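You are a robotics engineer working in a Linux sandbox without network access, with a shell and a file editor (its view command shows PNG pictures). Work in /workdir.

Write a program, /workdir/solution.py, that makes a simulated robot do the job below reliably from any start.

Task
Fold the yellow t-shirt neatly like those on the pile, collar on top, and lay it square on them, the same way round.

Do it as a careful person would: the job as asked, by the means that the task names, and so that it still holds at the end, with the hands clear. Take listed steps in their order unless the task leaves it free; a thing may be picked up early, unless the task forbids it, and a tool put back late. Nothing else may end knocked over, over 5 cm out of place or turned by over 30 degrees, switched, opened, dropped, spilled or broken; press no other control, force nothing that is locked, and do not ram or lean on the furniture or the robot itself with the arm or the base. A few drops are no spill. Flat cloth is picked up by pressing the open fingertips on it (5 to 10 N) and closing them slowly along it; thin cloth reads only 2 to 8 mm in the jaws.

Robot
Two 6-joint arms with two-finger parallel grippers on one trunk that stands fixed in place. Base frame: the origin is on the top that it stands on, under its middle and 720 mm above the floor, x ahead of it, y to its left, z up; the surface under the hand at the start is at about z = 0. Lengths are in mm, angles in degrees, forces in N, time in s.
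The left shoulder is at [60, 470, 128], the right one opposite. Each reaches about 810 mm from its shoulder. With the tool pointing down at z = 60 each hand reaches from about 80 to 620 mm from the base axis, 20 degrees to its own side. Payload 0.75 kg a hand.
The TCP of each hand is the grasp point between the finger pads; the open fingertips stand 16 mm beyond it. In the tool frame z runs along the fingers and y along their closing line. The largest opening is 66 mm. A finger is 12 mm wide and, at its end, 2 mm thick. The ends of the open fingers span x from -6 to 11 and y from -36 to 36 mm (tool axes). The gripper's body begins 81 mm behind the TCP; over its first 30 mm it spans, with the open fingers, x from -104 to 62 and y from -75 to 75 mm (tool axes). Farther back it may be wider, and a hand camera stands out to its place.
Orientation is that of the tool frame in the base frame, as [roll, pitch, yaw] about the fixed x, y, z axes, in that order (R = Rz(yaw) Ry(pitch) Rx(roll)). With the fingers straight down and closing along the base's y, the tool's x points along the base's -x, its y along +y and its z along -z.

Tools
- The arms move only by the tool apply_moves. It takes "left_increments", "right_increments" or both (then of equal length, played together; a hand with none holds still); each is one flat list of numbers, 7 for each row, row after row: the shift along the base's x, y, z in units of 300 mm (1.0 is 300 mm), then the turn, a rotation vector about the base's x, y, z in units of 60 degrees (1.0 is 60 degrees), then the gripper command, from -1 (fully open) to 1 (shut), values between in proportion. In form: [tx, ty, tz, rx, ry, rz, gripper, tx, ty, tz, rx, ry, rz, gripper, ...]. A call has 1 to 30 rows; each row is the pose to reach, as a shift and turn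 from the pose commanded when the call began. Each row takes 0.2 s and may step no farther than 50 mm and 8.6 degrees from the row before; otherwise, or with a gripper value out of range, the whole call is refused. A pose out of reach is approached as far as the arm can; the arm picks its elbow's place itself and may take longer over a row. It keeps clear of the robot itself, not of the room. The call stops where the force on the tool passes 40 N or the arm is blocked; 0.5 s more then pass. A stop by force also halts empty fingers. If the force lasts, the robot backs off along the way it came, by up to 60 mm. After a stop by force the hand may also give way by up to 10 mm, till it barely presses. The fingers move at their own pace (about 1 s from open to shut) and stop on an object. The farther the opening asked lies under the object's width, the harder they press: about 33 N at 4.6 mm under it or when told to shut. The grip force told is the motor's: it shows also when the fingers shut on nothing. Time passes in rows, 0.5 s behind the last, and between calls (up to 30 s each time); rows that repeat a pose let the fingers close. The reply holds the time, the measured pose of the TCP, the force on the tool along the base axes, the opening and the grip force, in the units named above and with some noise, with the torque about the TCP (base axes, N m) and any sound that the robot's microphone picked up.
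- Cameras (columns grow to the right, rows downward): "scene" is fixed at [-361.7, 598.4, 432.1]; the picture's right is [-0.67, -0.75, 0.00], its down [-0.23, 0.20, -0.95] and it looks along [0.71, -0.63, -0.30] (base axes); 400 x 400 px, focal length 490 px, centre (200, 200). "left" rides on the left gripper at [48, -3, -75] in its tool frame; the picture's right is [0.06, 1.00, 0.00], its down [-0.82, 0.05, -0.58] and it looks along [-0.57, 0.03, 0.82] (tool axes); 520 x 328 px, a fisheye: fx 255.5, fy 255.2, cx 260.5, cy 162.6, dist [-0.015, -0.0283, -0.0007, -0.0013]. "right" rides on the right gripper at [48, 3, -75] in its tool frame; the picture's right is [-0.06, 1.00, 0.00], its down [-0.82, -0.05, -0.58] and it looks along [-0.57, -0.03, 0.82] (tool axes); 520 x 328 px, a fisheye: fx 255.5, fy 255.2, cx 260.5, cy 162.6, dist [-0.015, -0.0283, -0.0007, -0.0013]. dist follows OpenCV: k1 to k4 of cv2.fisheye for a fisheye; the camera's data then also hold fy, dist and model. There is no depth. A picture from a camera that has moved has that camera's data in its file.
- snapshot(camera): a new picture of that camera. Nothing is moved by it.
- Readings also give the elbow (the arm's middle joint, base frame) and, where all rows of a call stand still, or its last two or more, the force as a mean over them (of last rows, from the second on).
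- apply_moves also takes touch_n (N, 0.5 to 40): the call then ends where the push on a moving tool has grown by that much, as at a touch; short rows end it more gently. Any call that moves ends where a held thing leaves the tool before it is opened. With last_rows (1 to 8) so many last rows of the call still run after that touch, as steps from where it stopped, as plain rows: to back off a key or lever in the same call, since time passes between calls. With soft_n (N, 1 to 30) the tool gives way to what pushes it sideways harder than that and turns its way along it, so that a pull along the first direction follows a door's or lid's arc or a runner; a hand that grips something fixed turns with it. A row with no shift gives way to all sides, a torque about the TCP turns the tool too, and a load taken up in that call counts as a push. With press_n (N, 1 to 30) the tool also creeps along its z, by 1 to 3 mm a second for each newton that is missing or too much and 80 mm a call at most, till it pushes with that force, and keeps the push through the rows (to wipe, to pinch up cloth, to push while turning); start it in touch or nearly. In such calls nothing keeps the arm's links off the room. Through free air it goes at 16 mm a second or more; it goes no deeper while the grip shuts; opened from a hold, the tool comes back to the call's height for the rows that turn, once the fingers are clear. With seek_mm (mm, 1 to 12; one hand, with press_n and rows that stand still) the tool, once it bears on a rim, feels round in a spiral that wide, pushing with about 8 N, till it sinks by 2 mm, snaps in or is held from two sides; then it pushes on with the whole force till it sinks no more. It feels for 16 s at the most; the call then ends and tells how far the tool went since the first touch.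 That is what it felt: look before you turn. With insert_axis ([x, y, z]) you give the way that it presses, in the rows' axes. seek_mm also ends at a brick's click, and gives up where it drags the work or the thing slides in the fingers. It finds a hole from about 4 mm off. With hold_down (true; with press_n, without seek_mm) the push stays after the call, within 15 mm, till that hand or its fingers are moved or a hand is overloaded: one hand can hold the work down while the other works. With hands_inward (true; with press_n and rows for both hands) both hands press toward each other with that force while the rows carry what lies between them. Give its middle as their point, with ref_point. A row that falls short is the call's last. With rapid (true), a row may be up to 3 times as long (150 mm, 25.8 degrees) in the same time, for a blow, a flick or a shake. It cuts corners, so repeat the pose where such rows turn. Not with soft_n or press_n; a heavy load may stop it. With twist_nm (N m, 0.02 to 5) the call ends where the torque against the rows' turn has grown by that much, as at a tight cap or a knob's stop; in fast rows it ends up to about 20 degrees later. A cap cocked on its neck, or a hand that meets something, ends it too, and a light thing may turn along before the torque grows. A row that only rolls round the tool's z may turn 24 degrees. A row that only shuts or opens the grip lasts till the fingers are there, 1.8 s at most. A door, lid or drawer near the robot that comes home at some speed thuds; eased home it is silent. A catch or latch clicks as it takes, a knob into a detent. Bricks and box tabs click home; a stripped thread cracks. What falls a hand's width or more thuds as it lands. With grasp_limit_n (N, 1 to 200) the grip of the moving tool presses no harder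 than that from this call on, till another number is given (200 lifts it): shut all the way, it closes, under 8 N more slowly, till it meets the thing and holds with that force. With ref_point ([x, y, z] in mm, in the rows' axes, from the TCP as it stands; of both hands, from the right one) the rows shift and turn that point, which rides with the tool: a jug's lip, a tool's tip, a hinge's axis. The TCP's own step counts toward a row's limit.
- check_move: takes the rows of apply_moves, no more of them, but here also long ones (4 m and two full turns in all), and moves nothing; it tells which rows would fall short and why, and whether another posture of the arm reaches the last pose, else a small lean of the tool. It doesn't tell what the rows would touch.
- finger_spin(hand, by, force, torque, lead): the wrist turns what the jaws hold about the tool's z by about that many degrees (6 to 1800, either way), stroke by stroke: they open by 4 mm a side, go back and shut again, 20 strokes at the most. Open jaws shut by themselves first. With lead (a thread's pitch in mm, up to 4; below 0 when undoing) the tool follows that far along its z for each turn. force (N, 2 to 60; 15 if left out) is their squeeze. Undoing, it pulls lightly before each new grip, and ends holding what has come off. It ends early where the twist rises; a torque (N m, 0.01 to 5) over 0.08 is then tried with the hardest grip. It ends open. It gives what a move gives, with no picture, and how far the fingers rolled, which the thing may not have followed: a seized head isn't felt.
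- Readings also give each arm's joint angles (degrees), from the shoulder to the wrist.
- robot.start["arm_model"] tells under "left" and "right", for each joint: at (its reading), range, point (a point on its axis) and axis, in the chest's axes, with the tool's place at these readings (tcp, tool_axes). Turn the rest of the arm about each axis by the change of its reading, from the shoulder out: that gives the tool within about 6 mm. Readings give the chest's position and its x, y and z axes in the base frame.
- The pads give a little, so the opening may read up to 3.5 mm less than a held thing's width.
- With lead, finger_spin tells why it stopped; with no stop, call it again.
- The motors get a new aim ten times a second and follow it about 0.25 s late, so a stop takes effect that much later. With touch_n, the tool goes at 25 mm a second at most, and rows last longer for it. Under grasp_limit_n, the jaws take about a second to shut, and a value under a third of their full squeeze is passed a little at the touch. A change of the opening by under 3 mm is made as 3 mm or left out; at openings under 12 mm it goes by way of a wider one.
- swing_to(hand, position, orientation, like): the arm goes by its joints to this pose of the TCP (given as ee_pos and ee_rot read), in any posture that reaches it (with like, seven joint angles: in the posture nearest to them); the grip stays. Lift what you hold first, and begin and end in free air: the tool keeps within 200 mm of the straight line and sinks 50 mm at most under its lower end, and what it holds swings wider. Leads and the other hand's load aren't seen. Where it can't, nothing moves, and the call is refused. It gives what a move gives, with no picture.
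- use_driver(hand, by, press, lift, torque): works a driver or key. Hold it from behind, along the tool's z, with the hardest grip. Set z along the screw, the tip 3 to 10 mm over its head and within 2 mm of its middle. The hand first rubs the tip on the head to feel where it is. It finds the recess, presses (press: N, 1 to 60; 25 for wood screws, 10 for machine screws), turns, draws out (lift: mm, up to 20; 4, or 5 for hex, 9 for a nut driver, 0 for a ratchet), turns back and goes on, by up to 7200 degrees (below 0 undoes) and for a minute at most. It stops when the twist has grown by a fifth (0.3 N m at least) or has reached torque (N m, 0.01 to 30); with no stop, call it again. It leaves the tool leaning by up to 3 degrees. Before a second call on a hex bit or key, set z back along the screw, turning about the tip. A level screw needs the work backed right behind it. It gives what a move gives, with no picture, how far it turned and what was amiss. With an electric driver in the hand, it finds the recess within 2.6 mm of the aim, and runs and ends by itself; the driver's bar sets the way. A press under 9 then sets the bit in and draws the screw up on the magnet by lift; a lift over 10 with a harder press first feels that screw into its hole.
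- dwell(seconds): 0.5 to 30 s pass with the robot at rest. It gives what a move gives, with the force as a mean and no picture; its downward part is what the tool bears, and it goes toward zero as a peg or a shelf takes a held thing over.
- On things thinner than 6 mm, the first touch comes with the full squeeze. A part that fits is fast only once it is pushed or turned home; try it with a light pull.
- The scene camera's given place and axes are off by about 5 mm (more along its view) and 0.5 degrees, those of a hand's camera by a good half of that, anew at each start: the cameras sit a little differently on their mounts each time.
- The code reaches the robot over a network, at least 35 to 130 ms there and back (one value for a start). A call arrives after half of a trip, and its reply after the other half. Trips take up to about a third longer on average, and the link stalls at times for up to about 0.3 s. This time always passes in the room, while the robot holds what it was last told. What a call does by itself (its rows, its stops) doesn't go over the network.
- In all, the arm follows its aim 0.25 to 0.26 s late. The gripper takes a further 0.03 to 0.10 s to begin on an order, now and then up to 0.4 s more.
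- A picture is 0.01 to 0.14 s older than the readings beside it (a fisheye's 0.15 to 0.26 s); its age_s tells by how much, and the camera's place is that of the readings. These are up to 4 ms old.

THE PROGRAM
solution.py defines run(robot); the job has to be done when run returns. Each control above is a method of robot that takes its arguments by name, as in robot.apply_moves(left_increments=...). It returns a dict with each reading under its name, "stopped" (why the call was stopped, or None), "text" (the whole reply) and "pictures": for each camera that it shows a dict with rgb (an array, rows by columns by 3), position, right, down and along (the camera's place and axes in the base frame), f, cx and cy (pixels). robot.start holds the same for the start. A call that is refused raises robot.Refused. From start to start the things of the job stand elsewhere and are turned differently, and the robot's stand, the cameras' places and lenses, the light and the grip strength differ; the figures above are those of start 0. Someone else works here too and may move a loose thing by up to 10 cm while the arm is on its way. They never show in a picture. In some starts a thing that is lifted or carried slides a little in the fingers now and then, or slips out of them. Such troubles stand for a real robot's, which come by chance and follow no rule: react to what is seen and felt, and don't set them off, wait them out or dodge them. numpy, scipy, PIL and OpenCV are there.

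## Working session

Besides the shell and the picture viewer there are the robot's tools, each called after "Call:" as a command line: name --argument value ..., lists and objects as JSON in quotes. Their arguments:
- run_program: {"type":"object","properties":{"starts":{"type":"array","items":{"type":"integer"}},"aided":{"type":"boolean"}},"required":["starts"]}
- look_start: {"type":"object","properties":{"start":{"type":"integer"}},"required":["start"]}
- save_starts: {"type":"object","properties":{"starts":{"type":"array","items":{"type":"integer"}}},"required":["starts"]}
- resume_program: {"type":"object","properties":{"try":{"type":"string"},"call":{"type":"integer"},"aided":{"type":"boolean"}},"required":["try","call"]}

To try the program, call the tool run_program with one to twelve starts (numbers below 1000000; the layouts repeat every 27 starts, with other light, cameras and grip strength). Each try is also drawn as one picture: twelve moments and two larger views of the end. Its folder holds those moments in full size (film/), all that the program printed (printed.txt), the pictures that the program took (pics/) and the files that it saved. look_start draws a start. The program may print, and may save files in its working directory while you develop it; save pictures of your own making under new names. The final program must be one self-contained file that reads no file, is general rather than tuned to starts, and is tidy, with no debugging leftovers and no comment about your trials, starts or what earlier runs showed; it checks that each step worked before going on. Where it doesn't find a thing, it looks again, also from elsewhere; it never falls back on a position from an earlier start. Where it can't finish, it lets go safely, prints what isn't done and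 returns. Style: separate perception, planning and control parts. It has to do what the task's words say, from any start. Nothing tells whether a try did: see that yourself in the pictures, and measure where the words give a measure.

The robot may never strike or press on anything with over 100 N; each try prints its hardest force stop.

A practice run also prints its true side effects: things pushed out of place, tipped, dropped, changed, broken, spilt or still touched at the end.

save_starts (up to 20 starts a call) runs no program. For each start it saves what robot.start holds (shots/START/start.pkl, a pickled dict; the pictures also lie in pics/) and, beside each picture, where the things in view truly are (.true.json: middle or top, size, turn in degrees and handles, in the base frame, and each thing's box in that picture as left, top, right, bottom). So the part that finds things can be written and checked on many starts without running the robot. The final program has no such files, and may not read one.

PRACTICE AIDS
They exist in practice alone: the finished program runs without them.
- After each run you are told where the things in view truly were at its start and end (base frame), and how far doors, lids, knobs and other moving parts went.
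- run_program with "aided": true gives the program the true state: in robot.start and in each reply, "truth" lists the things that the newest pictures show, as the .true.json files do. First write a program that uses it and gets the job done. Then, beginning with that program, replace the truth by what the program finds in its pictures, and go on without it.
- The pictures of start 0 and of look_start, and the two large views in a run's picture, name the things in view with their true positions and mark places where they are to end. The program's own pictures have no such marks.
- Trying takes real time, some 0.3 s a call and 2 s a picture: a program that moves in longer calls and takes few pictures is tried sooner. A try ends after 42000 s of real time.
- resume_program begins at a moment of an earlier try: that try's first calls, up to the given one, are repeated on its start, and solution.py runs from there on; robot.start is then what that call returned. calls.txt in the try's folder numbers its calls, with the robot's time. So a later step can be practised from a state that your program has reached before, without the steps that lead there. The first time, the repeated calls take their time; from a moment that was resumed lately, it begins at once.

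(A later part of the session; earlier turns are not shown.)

```bash
cd /workdir; cat src/d_planning.py
```

```text
# ---------------------------------------------------------------------------
# Planning: free space and the hands' paths
# ---------------------------------------------------------------------------

# Balls that cover a hand: place from the fingertips in tool axes, and radius.
HAND_BALLS = np.array([
    [0, -36, -4, 8], [0, 36, -4, 8], [0, -42, -55, 18], [0, 42, -55, 18],
    [0, -52, -112, 26], [0, 0, -112, 28], [0, 52, -112, 26], [45, 0, -100, 22],
    [-76, 0, -130, 32], [-35, 0, -140, 32], [0, 0, -165, 36], [0, 0, -215, 36]], float)
BALL_RADII = np.r_[HAND_BALLS[:, 3], [30.0] * 4]
FINGER_BALLS = 4
ROBOT_MARGINS = np.r_[[10.0] * 2, [16.0] * 10, [28.0] * 4]
BALL_TRAVEL = np.outer(np.sign(HAND_BALLS[:, 1]) * (np.arange(len(HAND_BALLS)) < FINGER_BALLS), [0.0, 0.5, 0.0])
ELBOW_RADIUS, HAND_GAP = 55.0, 30.0
HOVER, PILE_MARGIN = 45.0, 30.0

# A waypoint: the turn counts from the pinch, the pace is in mm a row, and a rest ends a leg.
# `flipped` tells how far the pinched cloth is turned over; `lean` tips the tool.
# The fingers let go with the last waypoint's `opening`.
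Way = namedtuple("Way", "point height turn pace rest flipped lean opening",
                 defaults=(0.0, 40.0, False, 0.0, (0.0, 0.0), PINCH_OPENING))
Stance = namedtuple("Stance", "cost closing yaw tilt")
Path = namedtuple("Path", "tips tools")
Carry = namedtuple("Carry", "grips paths paces rests opening")


def balls(links, opening=FULL_OPENING):
    places = HAND_BALLS[:, :3] + np.multiply.outer(opening - FULL_OPENING, BALL_TRAVEL)
    hand = links.tip[..., None, :] + places @ np.swapaxes(links.tool, -1, -2)
    share = np.array([0.15, 0.3, 0.45, 0.6])[:, None]
    forearm = links.wrist[..., None, :] * (1 - share) + links.elbow[..., None, :] * share
    return np.concatenate([hand, forearm], -2)


def gap_between(first, second, opening=FULL_OPENING):
    """The free distance between two arms' hands and forearms."""
    distances = length(balls(first, opening)[..., :, None, :] - balls(second, opening)[..., None, :, :])
    return (distances - BALL_RADII[:, None] - BALL_RADII).min((-1, -2))


def swept(grip):
    return grip.point + grip.sweep * unit(grip.closing)


def cant(grip):
    """How far the hand tips so that its inner finger stands as much higher as the cloth is thick."""
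    return np.degrees(grip.thickness / grip.opening)


def pinching_tool(grip, stance):
    lean = np.asarray(stance.tilt)[..., None] * unit(stance.yaw) + cant(grip) * unit(stance.closing)
    return tool_axes(stance.yaw, lean)


def view_pose(hand, tip, lean, spin):
    toward = outward(hand, tip)
    return np.array(tip, float), tool_axes(toward + SIDE[hand] * spin, lean * unit(toward))


class Room:
    """What the hands keep clear of: the table, the walls, the robot's post and the pile."""

    def __init__(self):
        self.walls = unit(np.array([-90.0, 90.0])), np.full(2, LEAST_SIDE_ROOM)
        self.pile, self.pile_top = None, 0.0

    def wall_distance(self, xy):
        normals, distances = self.walls
        return (distances - xy @ normals.T).min(-1)

    def surface(self, xy, margin=0.0):
        if self.pile is None:
            return np.zeros(np.shape(xy)[:-1])
        return self.pile_top * (self.pile.distance(xy) < margin)

    def clearance(self, links, opening=FULL_OPENING):
        """The least free distance round an arm; only the fingers may touch down."""
        centres = balls(links, opening)
        xy, z = centres[..., :2], centres[..., 2]
        free = np.minimum(self.wall_distance(xy) - 10.0, robot_distance(centres) - ROBOT_MARGINS) - BALL_RADII
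        above = z - self.surface(xy, BALL_RADII) - BALL_RADII
        elbow = self.wall_distance(links.elbow[..., :2]) - ELBOW_RADIUS
        return np.min([free.min(-1), above[..., FINGER_BALLS:].min(-1), elbow], 0)


class Planner:
    """Chooses how the hands stand to pinch the cloth and how they lean as they carry it."""

    LEANS = np.arange(-45.0, 101.0, 5.0)

    def __init__(self, arms, room):
        self.arms, self.room = arms, room

    def links(self, hand, tips, tools):
        return self.arms[hand].links(self.arms[hand].joints(tips, tools))

    def feasible(self, hand, tips, tools, opening=FULL_OPENING):
        joints = self.arms[hand].joints(tips, tools)
        return (joint_margin(joints) > 0) & (self.room.clearance(self.arms[hand].links(joints), opening) > 0)

    def stances(self, hand, grip, floor):
        """The stances in which the hand can pinch, best first."""
        skew, flip, tilt = (grid.ravel() for grid in np.meshgrid(
            np.arange(-90.0, 90.0, 10.0), [0.0, 180.0], np.arange(-42.0, 43.0, 7.0)))
        yaw = grip.closing - 90.0 + skew + flip
        tools = pinching_tool(grip, Stance(0.0, grip.closing + skew, yaw, tilt))
        usable = np.all([self.feasible(hand, at_height(grip.point, floor + z), tools) for z in (0.0, HOVER)], 0)
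        cost = (np.abs(skew) + np.maximum(np.abs(skew) - 45.0, 0.0) + 0.5 * np.abs(tilt) + tilt ** 2 / 300.0
                + 7.0 * (1.0 - unit(yaw - grip.inward)[:, 0]))
        order = np.flatnonzero(usable)[np.argsort(cost[usable])]
        return [Stance(cost[i], grip.closing + skew[i], yaw[i], tilt[i]) for i in order]

    def path(self, hand, grip, stance, samples, openings, other_arm=None):
        """The path through the samples that leans the tool as little as the arm and the other arm allow, or None."""
        tips = samples[:, :3].copy()
        tips[0, :2] = grip.point + grip.sweep * unit(stance.closing)
        yaws = stance.yaw + samples[:, 3] + samples[:, 4] * wrap(2 * (grip.over - stance.closing))
        travelled = np.r_[0.0, np.cumsum(length(np.diff(tips, axis=0)))]
        kept = (np.clip(1.0 - travelled / 300.0, float(grip.steady), 1.0)[:, None] * stance.tilt * unit(yaws)
                + cant(grip) * unit(stance.closing + samples[:, 3]) + samples[:, 5:])
        radial = unit(outward(hand, tips))
        tools = tool_axes(yaws[:, None], kept[:, None] + self.LEANS[:, None] * radial[:, None])
        cost = np.where(self.feasible(hand, tips[:, None], tools, openings[:, None]), np.abs(self.LEANS), np.inf)
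        if other_arm:
            gap = gap_between(self.links(hand, tips[:, None], tools), Links(*(part[:, None] for part in other_arm)),
                              openings[:, None])
            cost += np.maximum(HAND_GAP + 6.0 - gap, 0.0) ** 2
        change = np.abs(self.LEANS[:, None] - self.LEANS)
        change = np.where(change <= 10.0, change ** 2, np.inf)
        total, choices = np.where(self.LEANS == 0.0, 0.0, np.inf), []
        for row in cost[1:]:
            choices.append((total + change).argmin(1))
            total = (total + change).min(1) + row
        if not np.isfinite(total.min()):
            return None
        steps = [total.argmin()]
        for choice in reversed(choices):
            steps.append(choice[steps[-1]])
        leans = self.LEANS[steps[::-1]]
        leans = np.where(leans < 0.0, leans, ndimage.maximum_filter1d(leans, 3))
        leans = ndimage.uniform_filter1d(leans, 3)
        leans[0] = 0.0
        path = Path(tips, tool_axes(yaws, kept + leans[:, None] * radial))
        joints = self.arms[hand].joints(*path)
        return path if np.abs(np.diff(joints, axis=0)).max() < 30.0 and joint_margin(joints).min() > -3.0 else None

    def carry(self, grips, ways):
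        """Plan pinching as `grips` tell and going along `ways`; the last leg is that of the opened hands."""
        floors = {hand: float(self.room.surface(grip.point, PILE_MARGIN)) + grip.thickness / 2
                  for hand, grip in grips.items()}
        marks = {hand: np.array([[*swept(grip), floors[hand], 0.0, 0.0, 0.0, 0.0]]
                                + [[*way.point, way.height, way.turn, way.flipped, *way.lean] for way in ways[hand]])
                 for hand, grip in grips.items()}
        stretches = np.max([length(np.diff(mark, axis=0) * [1, 1, 1, 3, 200, 3, 3]) for mark in marks.values()], 0)
        counts = np.ceil(stretches / 20.0 + 1e-6).astype(int)
        stops = np.r_[0, np.cumsum(counts)]
        samples = {hand: np.stack([np.interp(np.arange(stops[-1] + 1), stops, column) for column in mark.T], -1)
                   for hand, mark in marks.items()}
        lead = next(iter(ways.values()))
        paces = np.repeat([way.pace for way in lead], counts)
        rests = [0] + [stop for stop, way in zip(stops[1:], lead) if way.rest]
        openings = np.where(np.arange(stops[-1] + 1) < rests[-2], 12.0, lead[-1].opening)

        @functools.lru_cache(None)
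        def alone(hand, stance):
            return self.path(hand, grips[hand], stance, samples[hand], openings)

        def pinch_poses(hand, stance):
            tips, tools = alone(hand, stance)
            return Path(np.array([at_height(grips[hand].point, floors[hand]), tips[0]]), tools[[0, 0]])

        def together(choice):
            paths = {hand: alone(hand, stance) for hand, stance in choice.items()}
            for other, hand in itertools.permutations(grips, 2):
                if not self.apart(paths, openings):
                    paths[hand] = self.path(hand, grips[hand], choice[hand], samples[hand], openings,
                                            self.links(other, *paths[other])) or paths[hand]
            return paths if self.apart(paths, openings) else None

        stances = [[(hand, stance) for stance in self.stances(hand, grips[hand], floors[hand])[:60]] for hand in grips]
        choices = sorted(itertools.product(*stances), key=lambda choice: sum(stance.cost for _, stance in choice))
        possible = (dict(choice) for choice in choices if all(alone(*entry) for entry in choice)
                    and self.apart({entry[0]: pinch_poses(*entry) for entry in choice}, np.array([FULL_OPENING, 12.0])))
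        best, least = None, np.inf
        for choice in itertools.islice(possible, 40):
            cost = sum(stance.cost for stance in choice.values())
            if cost >= least:
                break
            paths = together(choice)
            if paths:
                leans = np.degrees(np.arccos([min(-path.tools[rests[-2], 2, 2], 1.0) for path in paths.values()]))
                cost += np.sum(np.maximum(leans - 45.0, 0.0))
                if cost < least:
                    best, least = Carry(grips, paths, paces, rests, lead[-1].opening), cost
        if best is None:
            raise Unreachable("the hands cannot reach that far")
        return best

    def apart(self, paths, opening=FULL_OPENING):
        links = [self.links(hand, *path) for hand, path in paths.items()]
        return len(links) < 2 or gap_between(*links, opening).min() > HAND_GAP

    def parked(self, hand):
        return self.arms[hand].joints(*view_pose(hand, (340, 380 * SIDE[hand], 280), 15, 90))

    def leg(self, starts, ends):
        """How crowded a straight joint move of both arms is, and its paths, with the hands' spins timed best."""
        share = np.linspace(0.0, 1.0, 31)[:, None]
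        timings = [np.hstack([share] * 5 + [spin])
                   for spin in (share, np.minimum(2 * share, 1.0), np.maximum(2 * share - 1, 0.0))]
        options = [[starts[hand] + timing * (ends[hand] - starts[hand]) for timing in timings] for hand in HANDS]

        def crowding(pair):
            links = [self.arms[hand].links(joints) for hand, joints in zip(HANDS, pair)]
            spare = [gap_between(*links) - HAND_GAP, *(self.room.clearance(arm) for arm in links)]
            return (np.minimum(spare, 0.0) ** 2).sum()

        best = min(itertools.product(*options), key=crowding)
        return crowding(best), best

    def route(self, starts, ends):
        """Joint paths of both arms through free air: at once, one after the other, or with one parked between."""
        detours = [[]] + [[{**starts, hand: ends[hand]}] for hand in HANDS] \
            + [[{**pose, hand: self.parked(hand)} for pose in (starts, ends)] for hand in HANDS]
        routes = []
        for stops in detours:
            legs = [self.leg(*pair) for pair in zip([starts] + stops, stops + [ends])]
            routes.append((sum(crowding for crowding, _ in legs), [paths for _, paths in legs]))
            if routes[-1][0] < 50.0:
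                break
        return dict(zip(HANDS, np.concatenate(min(routes, key=lambda route: route[0])[1], 1)))


# ---------------------------------------------------------------------------
# Planning: what to do with the cloth
# ---------------------------------------------------------------------------

REACH = 725.0
PINCH_DEPTH = 14.0
SLEEVE_GAP = 446.0
SLEEVE_HANG, HEM_HANG = 315.0, 410.0
SAG, DRAWN = 100.0, 105.0
LET_GO, RETREAT = 5.0, 60.0
FOLD_ROUND = 10.0
AHEAD = 7.0
RELEASE_OPENING, COMB = 30.0, 24.0


def choose_placement(room, width):
    """Where the flat shirt is to lie so that the hands reach all its folds with most to spare."""
    x, y, toward = (grid.ravel() for grid in np.meshgrid(
        np.arange(240.0, 480.0, 8.0), np.arange(-20.0, 240.0, 8.0), np.arange(85.0, 128.0, 2.5)))
    centres = np.stack([x, y], -1)
    axes = unit(np.stack([toward - 90.0, toward], -1))

    def place(*points):
        return centres[:, None] + np.array(points) @ axes

    def reach(hand, *points):
        return REACH - length(place(*points) - SHOULDER[hand][:2])

    near = np.array([-1, 1])
    hem, sleeve = HEM + PINCH_DEPTH * unit(135.0), SLEEVE + PINCH_DEPTH * unit(195.0)
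    hung = hem + [0.0, HEM_HANG + 20.0]
    outline = place(*SHIRT.points[::3])
    margins = [reach("right", hem, hem * near), reach("left", sleeve),
               reach("left", [width / 2 - 12.0, hem[1]]) + 15.0, reach("right", [12.0 - width / 2, 185.0]),
               room.wall_distance(place(hem, sleeve)) - 45.0,
               room.pile.distance(outline) - 5.0, room.pile.distance(place(hem * near)) - 45.0,
               length(outline) - POST_FOOT_RADIUS - 20.0, length(place(sleeve * near)) - 125.0,
               reach("right", hung * near) - 10.0]
    best = np.hstack(margins).min(1).argmax()
    return Shape(centres[best], toward[best])


def letting_go(last, floor, comb=(0.0, 0.0)):
    """Come to rest over the end of a way, open, move on by `comb` to flatten the pinched cloth, and rise."""
    last = last._replace(height=floor + LET_GO, pace=22.0, rest=False)
    combed = last._replace(point=last.point + comb)
    return [last._replace(rest=True), combed, combed._replace(height=floor + RETREAT, pace=40.0, rest=True)]


def dragging(room, grip, escape, extra_turn):
    """Pull a corner out toward `escape`, let the shirt hang from it and trail it over the table."""
    start = np.array([260.0, -10.0])
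    toward = next((angle for angle in np.arange(50.0, 90.0, 2.0)
                   if room.wall_distance(start + 470.0 * unit(angle)) > 110.0), 90.0)
    turn = wrap(toward + 180.0 - grip.inward) + extra_turn
    clear = grip.point + 80.0 * unit(escape)
    floor = float(room.surface(grip.point, PILE_MARGIN))
    return [Way(grip.point + 20.0 * unit(escape), 2 * floor + 35.0), Way(clear, 3 * floor + 100.0),
            Way(0.8 * clear + 0.2 * start, 300.0, 0.4 * turn, 45.0), Way(start, 520.0, turn, 45.0, True),
            Way(start + 60.0 * unit(toward), 450.0, turn, 35.0), Way(start + 430.0 * unit(toward), 60.0, turn, 45.0),
            *letting_go(Way(start + 470.0 * unit(toward), 0.0, turn), 0.0)]


def span(points):
    """The middle, heading and length of the line from the right hand's point to the left's."""
    across = points["left"] - points["right"]
    return points["right"] + across / 2, 90.0 + wrap(heading(across) - 90.0), length(across)


def hanging(room, grips, tops, height, closings=None, flipped=0.0, lean=np.zeros(2)):
    """Lift the cloth with both hands until it hangs free, and bring them over `tops`.

    The hands end up tipped by `lean`, and closing along `closings` if they are given.
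    """
    first, last = span({hand: swept(grip) for hand, grip in grips.items()}), span(tops)
    ways = {}
    for hand, grip in grips.items():
        turn = last[1] - first[1]
        if closings:
            turn += wrap(2 * (closings[hand] - grip.closing - turn)) / 2
        ways[hand] = [Way(swept(grip), float(room.surface(grip.point, PILE_MARGIN)) + 40.0, pace=30.0,
                          flipped=0.2 * flipped)]
        for share, lift, pace in [(0.1, 0.55, 45.0), (0.3, 0.95, 45.0), (0.57, 1.0, 45.0), (0.85, 1.0, 45.0),
                                  (1.0, 1.0, 30.0)]:
            middle, across, gap = (a + share * (b - a) for a, b in zip(first, last))
            ways[hand].append(Way(middle + SIDE[hand] * gap / 2 * unit(across), lift * height, share * turn,
                                  pace, share == 1.0, 0.5 * flipped, share * lean))
    return ways


def laying(room, grips, ends, toward, hang, drag, closings=None, flipped=0.0):
    """Let the shirt hang from both hands, and draw it out on the table along `toward` to end at `ends`."""
    forth = unit(toward)
    ways = hanging(room, grips, {hand: end - (hang + drag - 20.0) * forth for hand, end in ends.items()},
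                   hang + 25.0, closings, flipped)
    for hand, way in ways.items():
        low = Way(ends[hand] - (drag + 25.0) * forth, 40.0, way[-1].turn, flipped=flipped)
        way += [way[-1]._replace(point=way[-1].point + 40.0 * forth, height=hang - 25.0, rest=False),
                low, *letting_go(low._replace(point=ends[hand]), 0.0)]
    return ways


def lowering(first, last, forth, hang, floor):
    """Lay cloth that hangs at one waypoint down along `forth` up to another, without pulling it over its bed."""
    back = length(last.point - first.point)
    return [Way(last.point - min((1.0 - ahead) * hang, back) * forth, floor + rise * hang, last.turn, 30.0, False,
                first.flipped + ahead * (last.flipped - first.flipped),
                first.lean + ahead * np.subtract(last.lean, first.lean))
            for ahead, rise in [(0.0, 1.0), (0.3, 0.78), (0.6, 0.52), (0.85, 0.28)]]


def stacking(room, grips, packet, dodge, comb):
    """Let the folded shirt hang from its collar's end, and lay it on the pile from its folded edge on.

    Tipped by `dodge`, the hands hold the folded edge farther out and so keep off the robot's post.
    """
    forth = unit(room.pile.heading)
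    spots = {hand: packet.local(swept(grip)) for hand, grip in grips.items()}
    hang = np.mean([spot[1] for spot in spots.values()]) + packet.length / 2

    def spare(point):
        return robot_distance(at_height(point, room.pile_top)) - 22.0 - RELEASE_OPENING / 2

    aside = np.clip(spare(room.pile.place(spots["right"])), -12.0, 0.0)
    ends = {hand: room.pile.place(spot + [aside, AHEAD]) for hand, spot in spots.items()}
    ways = hanging(room, grips, {hand: end - (0.8 - dodge / 100.0) * hang * forth for hand, end in ends.items()},
                   room.pile_top + hang + 15.0, lean=-dodge * forth)
    for hand, way in ways.items():
        last = Way(ends[hand], 0.0, way[-1].turn, opening=RELEASE_OPENING)
        stroke = np.clip(spare(last.point), 0.0, comb) * -unit(grips[hand].closing + last.turn)
        way += [*lowering(way[-1], last, forth, hang - 10.0, room.pile_top + 5.0),
                *letting_go(last, room.pile_top + 12.0, stroke)]
    return ways


def halving(grip, strip, size):
    """Lift the strip by a shoulder, which draws its hem within easy reach, and lay the shoulder on the hem.

    The upper half comes out `size` long.
    """
    forth, start = -unit(strip.heading), swept(grip)
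    across, along = strip.local(start)
    upper = size - (strip.length / 2 - along)
    top = Way(start - 10.0 * forth, SAG + DRAWN, pace=35.0, rest=True, flipped=0.5)
    aside = 6.0 * np.sign(across) * unit(strip.heading - 90.0)
    last = Way(start + aside + (2 * upper + FOLD_ROUND - DRAWN) * forth, 0.0, flipped=1.0)
    return [Way(top.point, 40.0, pace=30.0, flipped=0.2), top,
            *lowering(top, last, forth, upper, 10.0), *letting_go(last, 12.0, 45.0 * forth)]


def folding(grip, frame, fold):
    """A low arc that rolls the cloth over until its folded edge lies on the fold line."""
    beyond, normal = beyond_fold(frame.local(grip.point), *fold)
    start, end = swept(grip), grip.point + (2 * beyond - 4.0) * (frame.place(-normal) - frame.centre)
    top = min(37.0 + 0.28 * length(end - start), 90.0)
    arc = [(0.06, 0.55, 0.2), (0.25, 0.9, 0.45), (0.5, 1.0, 0.7), (0.75, 0.85, 0.9), (0.93, 0.6, 1.0)]
    return [*(Way(start + share * (end - start), rise * top, pace=32.0, flipped=flipped)
              for share, rise, flipped in arc), *letting_go(Way(end, 0.0, flipped=1.0), 7.0)]
```

```bash
cd /workdir; cat src/e_control.py src/f_job.py
```

```text
# ---------------------------------------------------------------------------
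# Control
# ---------------------------------------------------------------------------

# Camera stations of both hands: fingertips, outward lean, spin.
LOOK = [(((420, 200, 370), 25, 160), ((420, -150, 350), 28, 160)),
        (((220, 190, 300), 15, 150), ((170, -200, 310), 15, 150)),
        (((440, 100, 360), 35, 125), ((440, -120, 370), 35, 125))]
LOOK_AGAIN = [(((330, 120, 360), 25, 160), ((330, -150, 350), 25, 160)),
              (((400, 200, 280), 0, 90), ((400, -170, 280), 0, 90)),
              (((80, 150, 220), 25, 160), ((80, -150, 230), 25, 160)),
              (((-60, 250, 220), 0, 125), ((-60, -250, 230), 0, 125))]
SURVEY = [(((420, 130, 180), 35, 90), ((420, -150, 180), 35, 90)),
          (((400, 200, 200), 0, 0), ((400, -170, 200), 0, 0)),
          (((410, 190, 250), 10, -80), ((410, -170, 250), 10, -80))]

ROW_SHIFT, ROW_TURN, CALL_ROWS = 46.0, 8.0, 30
HOLDING_WIDTH = 0.6


def tcp(links):
    return links.tip - TCP_TO_TIP * links.tool[..., 2]


def subdivided(rows, parts):
    steps = np.arange((len(rows) - 1) * parts + 1) / parts
    return np.stack([np.interp(steps, np.arange(len(rows)), column) for column in rows.T], -1)


class Hands:
    """Moves both arms along joint paths, pinches and releases, and takes pictures."""

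    def __init__(self, robot, room):
        self.robot, self.room, self.reading = robot, room, robot.start
        self.arms = {hand: Arm(hand) for hand in HANDS}
        self.planner = Planner(self.arms, room)
        self.aims = {hand: self.joints(hand) for hand in HANDS}
        self.openings = dict.fromkeys(HANDS, FULL_OPENING)
        self.adrift = set(HANDS)
        self.fingers = {}

    def joints(self, hand):
        mirror = -SIDE[hand]
        return np.delete(self.reading[hand + "_joint angles"], 2) * [mirror, 1, 1, mirror, 1, mirror]

    def tip(self, hand):
        return self.arms[hand].links(self.joints(hand)).tip

    def holding(self, hand, thickness=0.0):
        return self.reading[hand + "_grip_width"] > max(HOLDING_WIDTH, 0.6 * thickness)

    def play(self, rows):
        """Send rows of joint angles, in as many calls as they need."""
        while len(next(iter(rows.values()))):
            increments = {}
            for hand, joints in rows.items():
                origin, links = forward(hand, self.aims[hand]), forward(hand, joints[:CALL_ROWS])
                grip = np.full(len(links.tip), 1.0 - 2.0 * self.openings[hand] / FULL_OPENING)
                increments[hand] = np.c_[(tcp(links) - tcp(origin)) / 300.0,
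                                         rotation_between(origin.tool, links.tool) / 60.0, grip]
            turned = np.max([length(values[:, 3:6]) for values in increments.values()], 0) * 60.0
            count = np.argmax(np.r_[turned, 180.0] > 170.0)
            self.reading = self.robot.apply_moves(**{hand + "_increments": values[:count].ravel().tolist()
                                                     for hand, values in increments.items()})
            if self.reading["stopped"] or "out of reach" in self.reading["text"]:
                self.aims.update({hand: self.joints(hand) for hand in rows})
                self.adrift.update(rows)
                raise Setback(self.reading["stopped"] or "a hand fell short of its path")
            self.aims.update({hand: joints[count - 1] for hand, joints in rows.items()})
            rows = {hand: joints[count:] for hand, joints in rows.items()}

    def follow(self, paths, paces=ROW_SHIFT, wait_before=0, wait_after=0):
        """Go from the present aims along joint paths of equal length."""
        paths = {hand: subdivided(np.vstack([self.aims[hand], joints]), 4) for hand, joints in paths.items()}
        paces, needs = np.repeat(paces, 4) if np.ndim(paces) else paces, []
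        for hand, joints in paths.items():
            links = forward(hand, joints)
            needs += [length(np.diff(tcp(links), axis=0)) / np.minimum(paces, ROW_SHIFT),
                      length(rotation_between(links.tool[:-1], links.tool[1:])) / ROW_TURN]
        clock = np.r_[0.0, np.cumsum(np.max(needs, 0) + 1e-6)]
        ticks = np.linspace(0.0, clock[-1], int(np.ceil(clock[-1])) + 1)[1:]
        ticks = np.r_[[0.0] * wait_before, ticks, [clock[-1]] * wait_after]
        self.play({hand: np.stack([np.interp(ticks, clock, column) for column in joints.T], -1)
                   for hand, joints in paths.items()})

    def travel(self, goals, descents=None):
        """Go through free air with open hands and come to rest; a hand without a goal is parked."""
        goals = {hand: goals[hand] if hand in goals else self.planner.parked(hand) for hand in HANDS}
        ends = {**goals, **(descents or {})}
        self.openings = dict.fromkeys(HANDS, FULL_OPENING)
        self.follow({hand: np.vstack([joints, np.linspace(goals[hand], ends[hand], 5)])
                     for hand, joints in self.planner.route(self.aims, goals).items()}, wait_after=3)

    def bend_elbows(self):
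        """Get a stretched arm to bend the usual way: with the wrist at its limit it cannot bend the other."""
        for hand in HANDS:
            joints = self.aims[hand].copy()
            if joints[2] < 20.0:
                joints[2], joints[4] = max(joints[2], 11.2), 126.0
                self.follow({hand: np.linspace(joints, joints + [0, -15, 30, 0, 0, 0], 10)}, 20.0)

    def anchor(self):
        """Tell the robot the aims outright, where its own may have come to differ from them."""
        for hand in sorted(self.adrift):
            links = forward(hand, self.aims[hand])
            angles = Rotation.from_matrix(links.tool).as_euler("xyz", degrees=True)
            self.reading = self.robot.swing_to(hand=hand, position=tcp(links).tolist(), orientation=angles.tolist(),
                                               like=list(self.reading[hand + "_joint angles"]))
        self.adrift.clear()

    def view(self, hand):
        return View(self.arms[hand], self.robot.snapshot(camera=hand)["pictures"][hand], self.joints(hand))

    def views(self, stations):
        views = []
        for station in stations:
            self.travel({hand: self.arms[hand].joints(*view_pose(hand, *pose)) for hand, pose in zip(HANDS, station)})
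            views += [self.view(hand) for hand in HANDS]
        for view in views:
            self.fingers[view.arm.hand] = self.fingers.get(view.arm.hand, True) & ~view.open
        self.anchor()
        return views

    def stations_over(self, pile):
        """Camera stations from which the right hand sees the pile from above."""
        poses = [((*pile.centre + shift, 330), 0, spin) for shift, spin in [((80, 0), 90), ((-80, 60), 160)]]
        return [(LOOK[1][0], pose) for pose in poses if self.planner.feasible("right", *view_pose("right", *pose))]

    def press_depth(self, hand, point):
        """How far to aim under the cloth for a push of some 8 N: the arm is softer the farther it reaches.

        On the pile the fingers stay above the other shirts.
        """
        if self.room.surface(point[:2], PILE_MARGIN):
            return -10.0
        return np.clip(length(point[:2] - SHOULDER[hand][:2]) / 100.0, 2.5, 7.0)

    def pinch(self, plan, outline):
        """Look closely, press the open fingertips on the cloth and shut them. Returns the corrections."""
        grips = plan.grips
        poses = {hand: (at_height(grips[hand].point, path.tips[0, 2]), path.tools[0])
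                 for hand, path in plan.paths.items()}
        hovers = {hand: self.arms[hand].joints(tip + HOVER * UP, tool) for hand, (tip, tool) in poses.items()}
        self.travel({hand: joints - [0, 8, 0, 0, 0, 0] for hand, joints in hovers.items()}, hovers)
        shifts, lags, goals, depths = {}, {}, {}, {}
        for hand, (tip, _) in poses.items():
            shifts[hand] = at_height(outline.shift_in(self.view(hand), self.fingers[hand], grips[hand]), 0.0)
            lags[hand], depths[hand] = self.tip(hand) - (tip + HOVER * UP), self.press_depth(hand, tip)
            goals[hand] = tip + shifts[hand] - lags[hand] - depths[hand] * UP
        self.openings.update({hand: grip.opening for hand, grip in grips.items()})
        heights, paces = np.array([25.0, 12.0, 0.0]), np.array([25.0, 13.0, 12.0])
        for _ in range(5):
            self.follow({hand: self.arms[hand].joints(goals[hand] + heights[:, None] * UP, tool)
                         for hand, (_, tool) in poses.items()}, paces)
            held_up = {hand: (self.tip(hand) - goals[hand] - lags[hand])[2] for hand in poses}
            if all(held_up[hand] > 0.55 * depths[hand] for hand in poses):
                break
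            for hand in poses:
                goals[hand] = goals[hand] - (depths[hand] - held_up[hand]) * UP
            heights, paces = np.zeros(1), 12.0
        self.openings.update(dict.fromkeys(poses, 0.0))
        shares = np.array([[0.35], [0.7], [1.0]])[-3 if any(grip.sweep for grip in grips.values()) else -1:]
        self.play({hand: self.arms[hand].joints(goals[hand] + shares * (plan.paths[hand].tips[0] - tip), tool)
                   for hand, (tip, tool) in poses.items()})
        if len(shares) > 1:
            self.play({hand: self.aims[hand][None] for hand in poses})
        if not all(self.holding(hand, grip.thickness) for hand, grip in grips.items()):
            raise Setback("the fingers caught too little cloth")
        return shifts

    def carry(self, plan, outline):
        """Pinch the cloth, take it along the planned paths, and let go before their last leg."""
        shifts = self.pinch(plan, outline)
        paths = {hand: leading(hand, self.arms[hand].joints(path.tips + shifts[hand], path.tools))
                 for hand, path in plan.paths.items()}
        for first, last in zip(plan.rests, plan.rests[1:]):
            releasing = last == plan.rests[-1]
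            if releasing:
                self.openings.update(dict.fromkeys(paths, plan.opening))
            self.follow({hand: joints[first + 1:last + 1] for hand, joints in paths.items()},
                        plan.paces[first:last], wait_before=int(releasing))
            if not releasing and not all(self.holding(hand) for hand in paths):
                raise Setback("the cloth slipped out of the fingers")

    def upright(self, hand, height):
        """Joint angles that put the hand at a height over its spot, as upright as it can stand there."""
        links = self.arms[hand].links(self.aims[hand])
        tip = at_height(links.tip[:2], height + self.room.surface(links.tip[:2], 40.0))
        toward = outward(hand, tip)
        tools = tool_axes(toward - self.aims[hand][5], np.arange(0.0, 101.0, 5.0)[:, None] * unit(toward))
        usable = self.planner.feasible(hand, tip, tools)
        return self.arms[hand].joints(tip, tools[usable.argmax()]) if usable.any() else self.aims[hand]

    def let_go(self):
        """Put down whatever the hands hold and lift them clear, as far as they can move."""
        shut = [hand for hand in HANDS if self.openings[hand] == 0.0]
        high = [hand for hand in shut if self.holding(hand) and self.tip(hand)[2] > 90.0]
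        if high:
            with contextlib.suppress(Setback, self.robot.Refused):
                self.follow({hand: np.linspace(self.aims[hand], self.upright(hand, 70.0), 20) for hand in high})
        self.openings.update(dict.fromkeys(shut, PINCH_OPENING))
        rises = {hand: np.linspace(np.zeros(6), [0.0, 8.0 * (self.tip(hand)[2] < 150.0), 0.0, 0.0, 0.0, 0.0], 5)
                 for hand in HANDS}
        with contextlib.suppress(Setback, self.robot.Refused):
            self.follow({hand: self.aims[hand] - rises[hand] for hand in HANDS}, wait_before=1)

# ---------------------------------------------------------------------------
# The job
# ---------------------------------------------------------------------------

STEP_LIMIT, ROUND_STEPS = 44, 8
# The strip is made a little wider at its hem, so that a pinch at the folded shirt's side gets both halves.
TAPER = 1.5
# The half with the collar is made this much longer than the pile, and is carried this far below the collar.
OVERLAP, BELOW_COLLAR = 12.0, 73.0


class Job:
    """Looks at the shirt, checks the last step, and has the hands do the next."""

    def __init__(self, robot):
        self.room = Room()
        self.hands = Hands(robot, self.room)
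        self.stage = self.survey
        self.reference = self.placement = None
        self.shapes, self.held, self.misses = [], [], []
        self.lays = self.tries = 0
        self.steps_left, self.leeway, self.flaw = STEP_LIMIT, 1.0, None

    def enter(self, stage):
        self.stage, self.tries = stage, 0

    def require(self, condition, trouble):
        """Begin anew with spreading the shirt unless the condition holds."""
        if not condition:
            self.enter(self.spread)
            raise Setback(trouble)

    # Looking

    def survey(self):
        self.hands.bend_elbows()
        views = self.hands.views(LOOK + LOOK_AGAIN + SURVEY)
        calibrate(self.hands.arms, views)
        self.reference = table_texture(views)
        self.room.walls = find_walls(views)
        self.room.pile, self.room.pile_top = find_pile(views)
        self.placement = choose_placement(self.room, self.room.pile.width)
        self.enter(self.spread)

    def views(self, stations):
        views = self.hands.views(stations)
        for view in views:
            register(view, self.reference)
        return views

    def outline(self, views, thickness):
        """The shirt's outline, on the table or on the pile."""
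        outline = Outline(views, thickness)
        bed = float(self.room.surface(outline.centre))
        return Outline(views, bed + thickness) if bed else outline

    def look(self, thickness, stations=LOOK):
        """See where the pile and the shirt lie now; where the shirt is not all seen, look from elsewhere too."""
        views = self.views(stations)
        pile = follow_pile(views, self.room.pile, self.room.pile_top) or self.room.pile
        moved, self.room.pile = length(pile.centre - self.room.pile.centre) > 20.0, pile
        if moved:
            self.placement = choose_placement(self.room, pile.width)
        try:
            outline = self.outline(views, thickness)
            if outline.poorly_seen < 0.02:
                return outline
        except Setback:
            pass
        return self.outline(views + self.views(LOOK_AGAIN), thickness)

    # Moving the cloth

    def attempt(self, outline, options):
        """Carry out the first of the options, pairs of grips and ways, that the hands can reach."""
        for grips, ways in options:
            spots = np.array([grip.point for grip in grips.values()])
            if sum(length(spots[:, None] - miss).min(1).max() < 25.0 for miss in self.misses) >= 2:
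                continue
            try:
                plan = self.hands.planner.carry(grips, ways)
            except Unreachable:
                continue
            self.misses.append(spots)
            self.hands.carry(plan, outline)
            self.misses.clear()
            return [way[-1].point for way in ways.values()]
        self.misses.clear()
        raise Unreachable("the hands cannot reach the shirt as it lies")

    def drag(self, outline, corners):
        """Hang the shirt from one corner and trail it out on the table."""
        self.held = self.attempt(outline, (
            ({"left": grip}, {"left": dragging(self.room, grip, grip.inward + 180.0 + swerve, more)})
            for grip in map(outline.grip, corners)
            for swerve in (0.0, -45.0, 45.0, -90.0, 90.0) for more in (0.0, 360.0, -360.0)))
        self.lays = 0

    def lay_by_ends(self, outline, corners):
        """Hold the shirt by two corners, and lay it out away from the robot."""
        grips = dict(zip(HANDS, sorted(map(outline.grip, corners), key=lambda grip: -grip.point[1])))
        gap = min(length(grips["left"].point - grips["right"].point) + 10.0, SLEEVE_GAP)
        pile_side = max(self.room.pile.place([side * self.room.pile.width / 2, self.room.pile.length / 2])[1]
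                        for side in (1, -1))
        middle = np.array([min(self.room.wall_distance(np.array([300.0, 0.0])) + 225.0, 590.0),
                           np.clip(pile_side + 185.0, 70.0, 130.0)])
        ends = {hand: middle + [0.0, SIDE[hand] * gap / 2] for hand in HANDS}
        closings = {hand: -15.0 * SIDE[hand] for hand in HANDS}
        self.held = self.attempt(outline, ((grips, laying(self.room, grips, ends, 0.0, SLEEVE_HANG, drag, closings))
                                           for drag in (90.0, 40.0, 0.0)))

    def lay_by_hem(self, outline, hem):
        """Hold the shirt by its hem corners and lay it in its place, the other side up unless it was just laid so."""
        frame, turning = self.placement.frame, bool(self.held)
        sides = {hand: -SIDE[hand] if turning else SIDE[hand] for hand in HANDS}
        grips = {hand: outline.edge_grip(Corner(hem.corners[side], hem.axis + side * 45.0), hem.axis + side * 45.0,
                                         hem.axis) for hand, side in sides.items()}
        gap = length(swept(grips["left"]) - swept(grips["right"])) + hem.slack + 2.0
        ends = {hand: frame.place([SIDE[hand] * gap / 2, HEM[1] + 25.0]) for hand in HANDS}
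        self.attempt(outline, ((grips, laying(self.room, grips, ends, frame.heading + 180.0, HEM_HANG - 10.0, drag,
                                              flipped=float(turning))) for drag in (70.0, 45.0, 20.0, -10.0)))
        self.held = []

    def fold_side(self, outline, frame, fold, sleeve, hem):
        """Roll a side over the fold line: the left hand takes the sleeve, the right one the hem."""
        side, along = round(unit(fold[0])[0]), frame.local(outline.points)[:, 1]
        toward = frame.heading + 90.0 * side
        sleeves = [outline.edge_grip(outline.outermost(toward + 180.0, along > 60.0), toward, toward)]
        hems = [outline.edge_grip(outline.outermost(toward + 135.0 * side, along < 0.0),
                                  frame.heading + side * 45.0, toward)]
        hems += [outline.edge_grip(outline.outermost(toward + 180.0, np.abs(along - level) < 6.0), toward, toward)
                 for level in np.maximum(HEM[1], along.min() - 10.0) + np.array([35.0, 55.0, 75.0])]
        options = [{hand: grip for hand, grip in zip(HANDS, pair) if grip}
                   for pair in itertools.product(sleeves if sleeve else [None], hems if hem else [None])]
        self.attempt(outline, ((grips, {hand: folding(grip, frame, fold) for hand, grip in grips.items()})
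                               for grips in options))

    def fold_half(self, outline, strip):
        """Take the strip by its shoulders and lay them on its hem."""
        grips = {hand: outline.shoulder_grip(strip, SIDE[hand]) for hand in HANDS}
        size = self.room.pile.length + OVERLAP
        self.attempt(outline, [(grips, {hand: halving(grip, strip, size) for hand, grip in grips.items()})])

    def lay_on_pile(self, outline, packet):
        """Take the folded shirt by both sides, and lay it on the pile."""
        grips = {hand: outline.side_grip(packet, -SIDE[hand], BELOW_COLLAR + 10.0 * len(self.misses)) for hand in HANDS}
        self.attempt(outline, ((grips, stacking(self.room, grips, packet, dodge, comb))
                               for dodge in (0.0, 15.0, 30.0) for comb in (COMB, 0.0)))

    # The stages

    def spread(self):
        """Take the next step toward a shirt that lies flat and face down in its place."""
        outline = self.look(3.0)
        shape = self.placement.fitted(outline)
        frame = shape.frame
        if shape.misfit(outline) > SHIRT_FITS or abs(wrap(frame.heading - self.placement.frame.heading)) > 12.0:
            hem = self.lays < 6 and (spread_hem(outline) or trailing_hem(outline, self.held))
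            pair = self.lays < 3 and far_pair(outline, self.held)
        elif neckline_strength(outline.views, "yellow", frame.place([0.0, COLLAR[1]]), frame.heading, 3.0) > FRONT_SEAM:
            # Face up: drawn out by its far side, the shirt comes to lie so that it can be turned over.
            hem, pair = None, [outline.outermost(frame.heading - turn) for turn in (75.0, 135.0)]
            self.lays = 0
        else:
            self.shapes, self.held = [shape], []
            self.enter(self.fold_sides)
            return self.fold_sides(outline)
        self.lays += 1
        for lay, corners in [(self.lay_by_hem, hem), (self.lay_by_ends, pair)]:
            if corners:
                with contextlib.suppress(Unreachable):
                    return lay(outline, corners)

        def awkwardness(corner):
            return (corner.angle + 0.8 * abs(wrap(outward("left", outline.centre) - corner.inward))
                    + 200.0 * any(length(corner.point - point) < 100.0 for point in self.held))

        return self.drag(outline, sorted(outline.corners(), key=awkwardness))

    def fold_sides(self, outline=None):
        """Fold in the far side and then the near one, until nothing stands out."""
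        outline = outline or self.look(6.0)
        shape = min((shape.fitted(outline) for shape in self.shapes), key=lambda shape: shape.misfit(outline))
        self.shapes, points = [shape], shape.frame.local(outline.points)
        half = self.room.pile.width / 2
        near = np.clip(2 * half - shape.folds[0][1], half - 18.0, half + 18.0) if shape.folds else half
        for index, fold in enumerate([(TAPER, half), (180.0 - TAPER, near)]):
            outside = points[beyond_fold(points, *fold)[0][:, 0] > 25.0, 1]
            sleeve, hem = (outside > 0.0).any(), (outside < -100.0).any()
            if sleeve or hem:
                self.tries += 1
                self.require(self.tries <= 5, "the sides do not stay folded")
                if index == len(shape.folds):
                    self.shapes.append(shape.folded_along(fold))
                return self.fold_side(outline, shape.frame, fold, sleeve, hem)
        self.enter(self.halve)
        self.halve(outline)

    def halve(self, outline=None):
        outline = outline or self.look(8.0)
        strip = outline.long_box(self.shapes[0].frame.heading)
        self.require(strip.length > 380.0 and strip.width < self.room.pile.width + 45.0,
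                     "the folded sides do not make a straight strip")
        self.fold_half(outline, strip)
        self.enter(self.stack)

    def stack(self):
        """Carry a neatly folded shirt to the pile; the job is done once it is seen to lie neatly there."""
        outline = self.look(14.0, LOOK + self.hands.stations_over(self.room.pile))
        arrived = bool(self.room.surface(outline.centre))
        toward = self.room.pile.heading if arrived else self.shapes[0].frame.heading + 180.0
        packet = Packet(outline, toward, self.room.pile)
        self.flaw = packet.fold_flaw(self.leeway) or (packet.place_flaw if arrived else packet.loft_flaw)(self.leeway)
        if self.flaw and self.steps_left > ROUND_STEPS:
            print("Starting again:", self.flaw)
            self.leeway = min(self.leeway + 0.08, 1.24)
            self.enter(self.spread)
            self.drag(outline, [outline.outermost(packet.box.heading + turn) for turn in (0.0, 45.0, -45.0)])
        elif arrived:
            self.hands.travel({})
            self.enter(None)
        else:
            self.lay_on_pile(outline, packet.box)

    def step(self):
        """Run the present stage. After a setback the hands let go, so that the next step starts with a new look."""
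        self.steps_left -= 1
        try:
            return self.stage()
        except (Setback, self.hands.robot.Refused) as trouble:
            print("Setback:", trouble)
            if isinstance(trouble, Unreachable):
                self.enter(self.spread)
        self.hands.let_go()


def run(robot):
    job = Job(robot)
    while job.stage and job.steps_left:
        job.step()
    if job.stage:
        print("Not done: the yellow t-shirt has not been folded and laid on the pile.")
    elif job.flaw:
        print("Not done: the yellow t-shirt is on the pile, but", job.flaw + ".")
    else:
        print("The yellow t-shirt lies neatly folded on the pile.")
```

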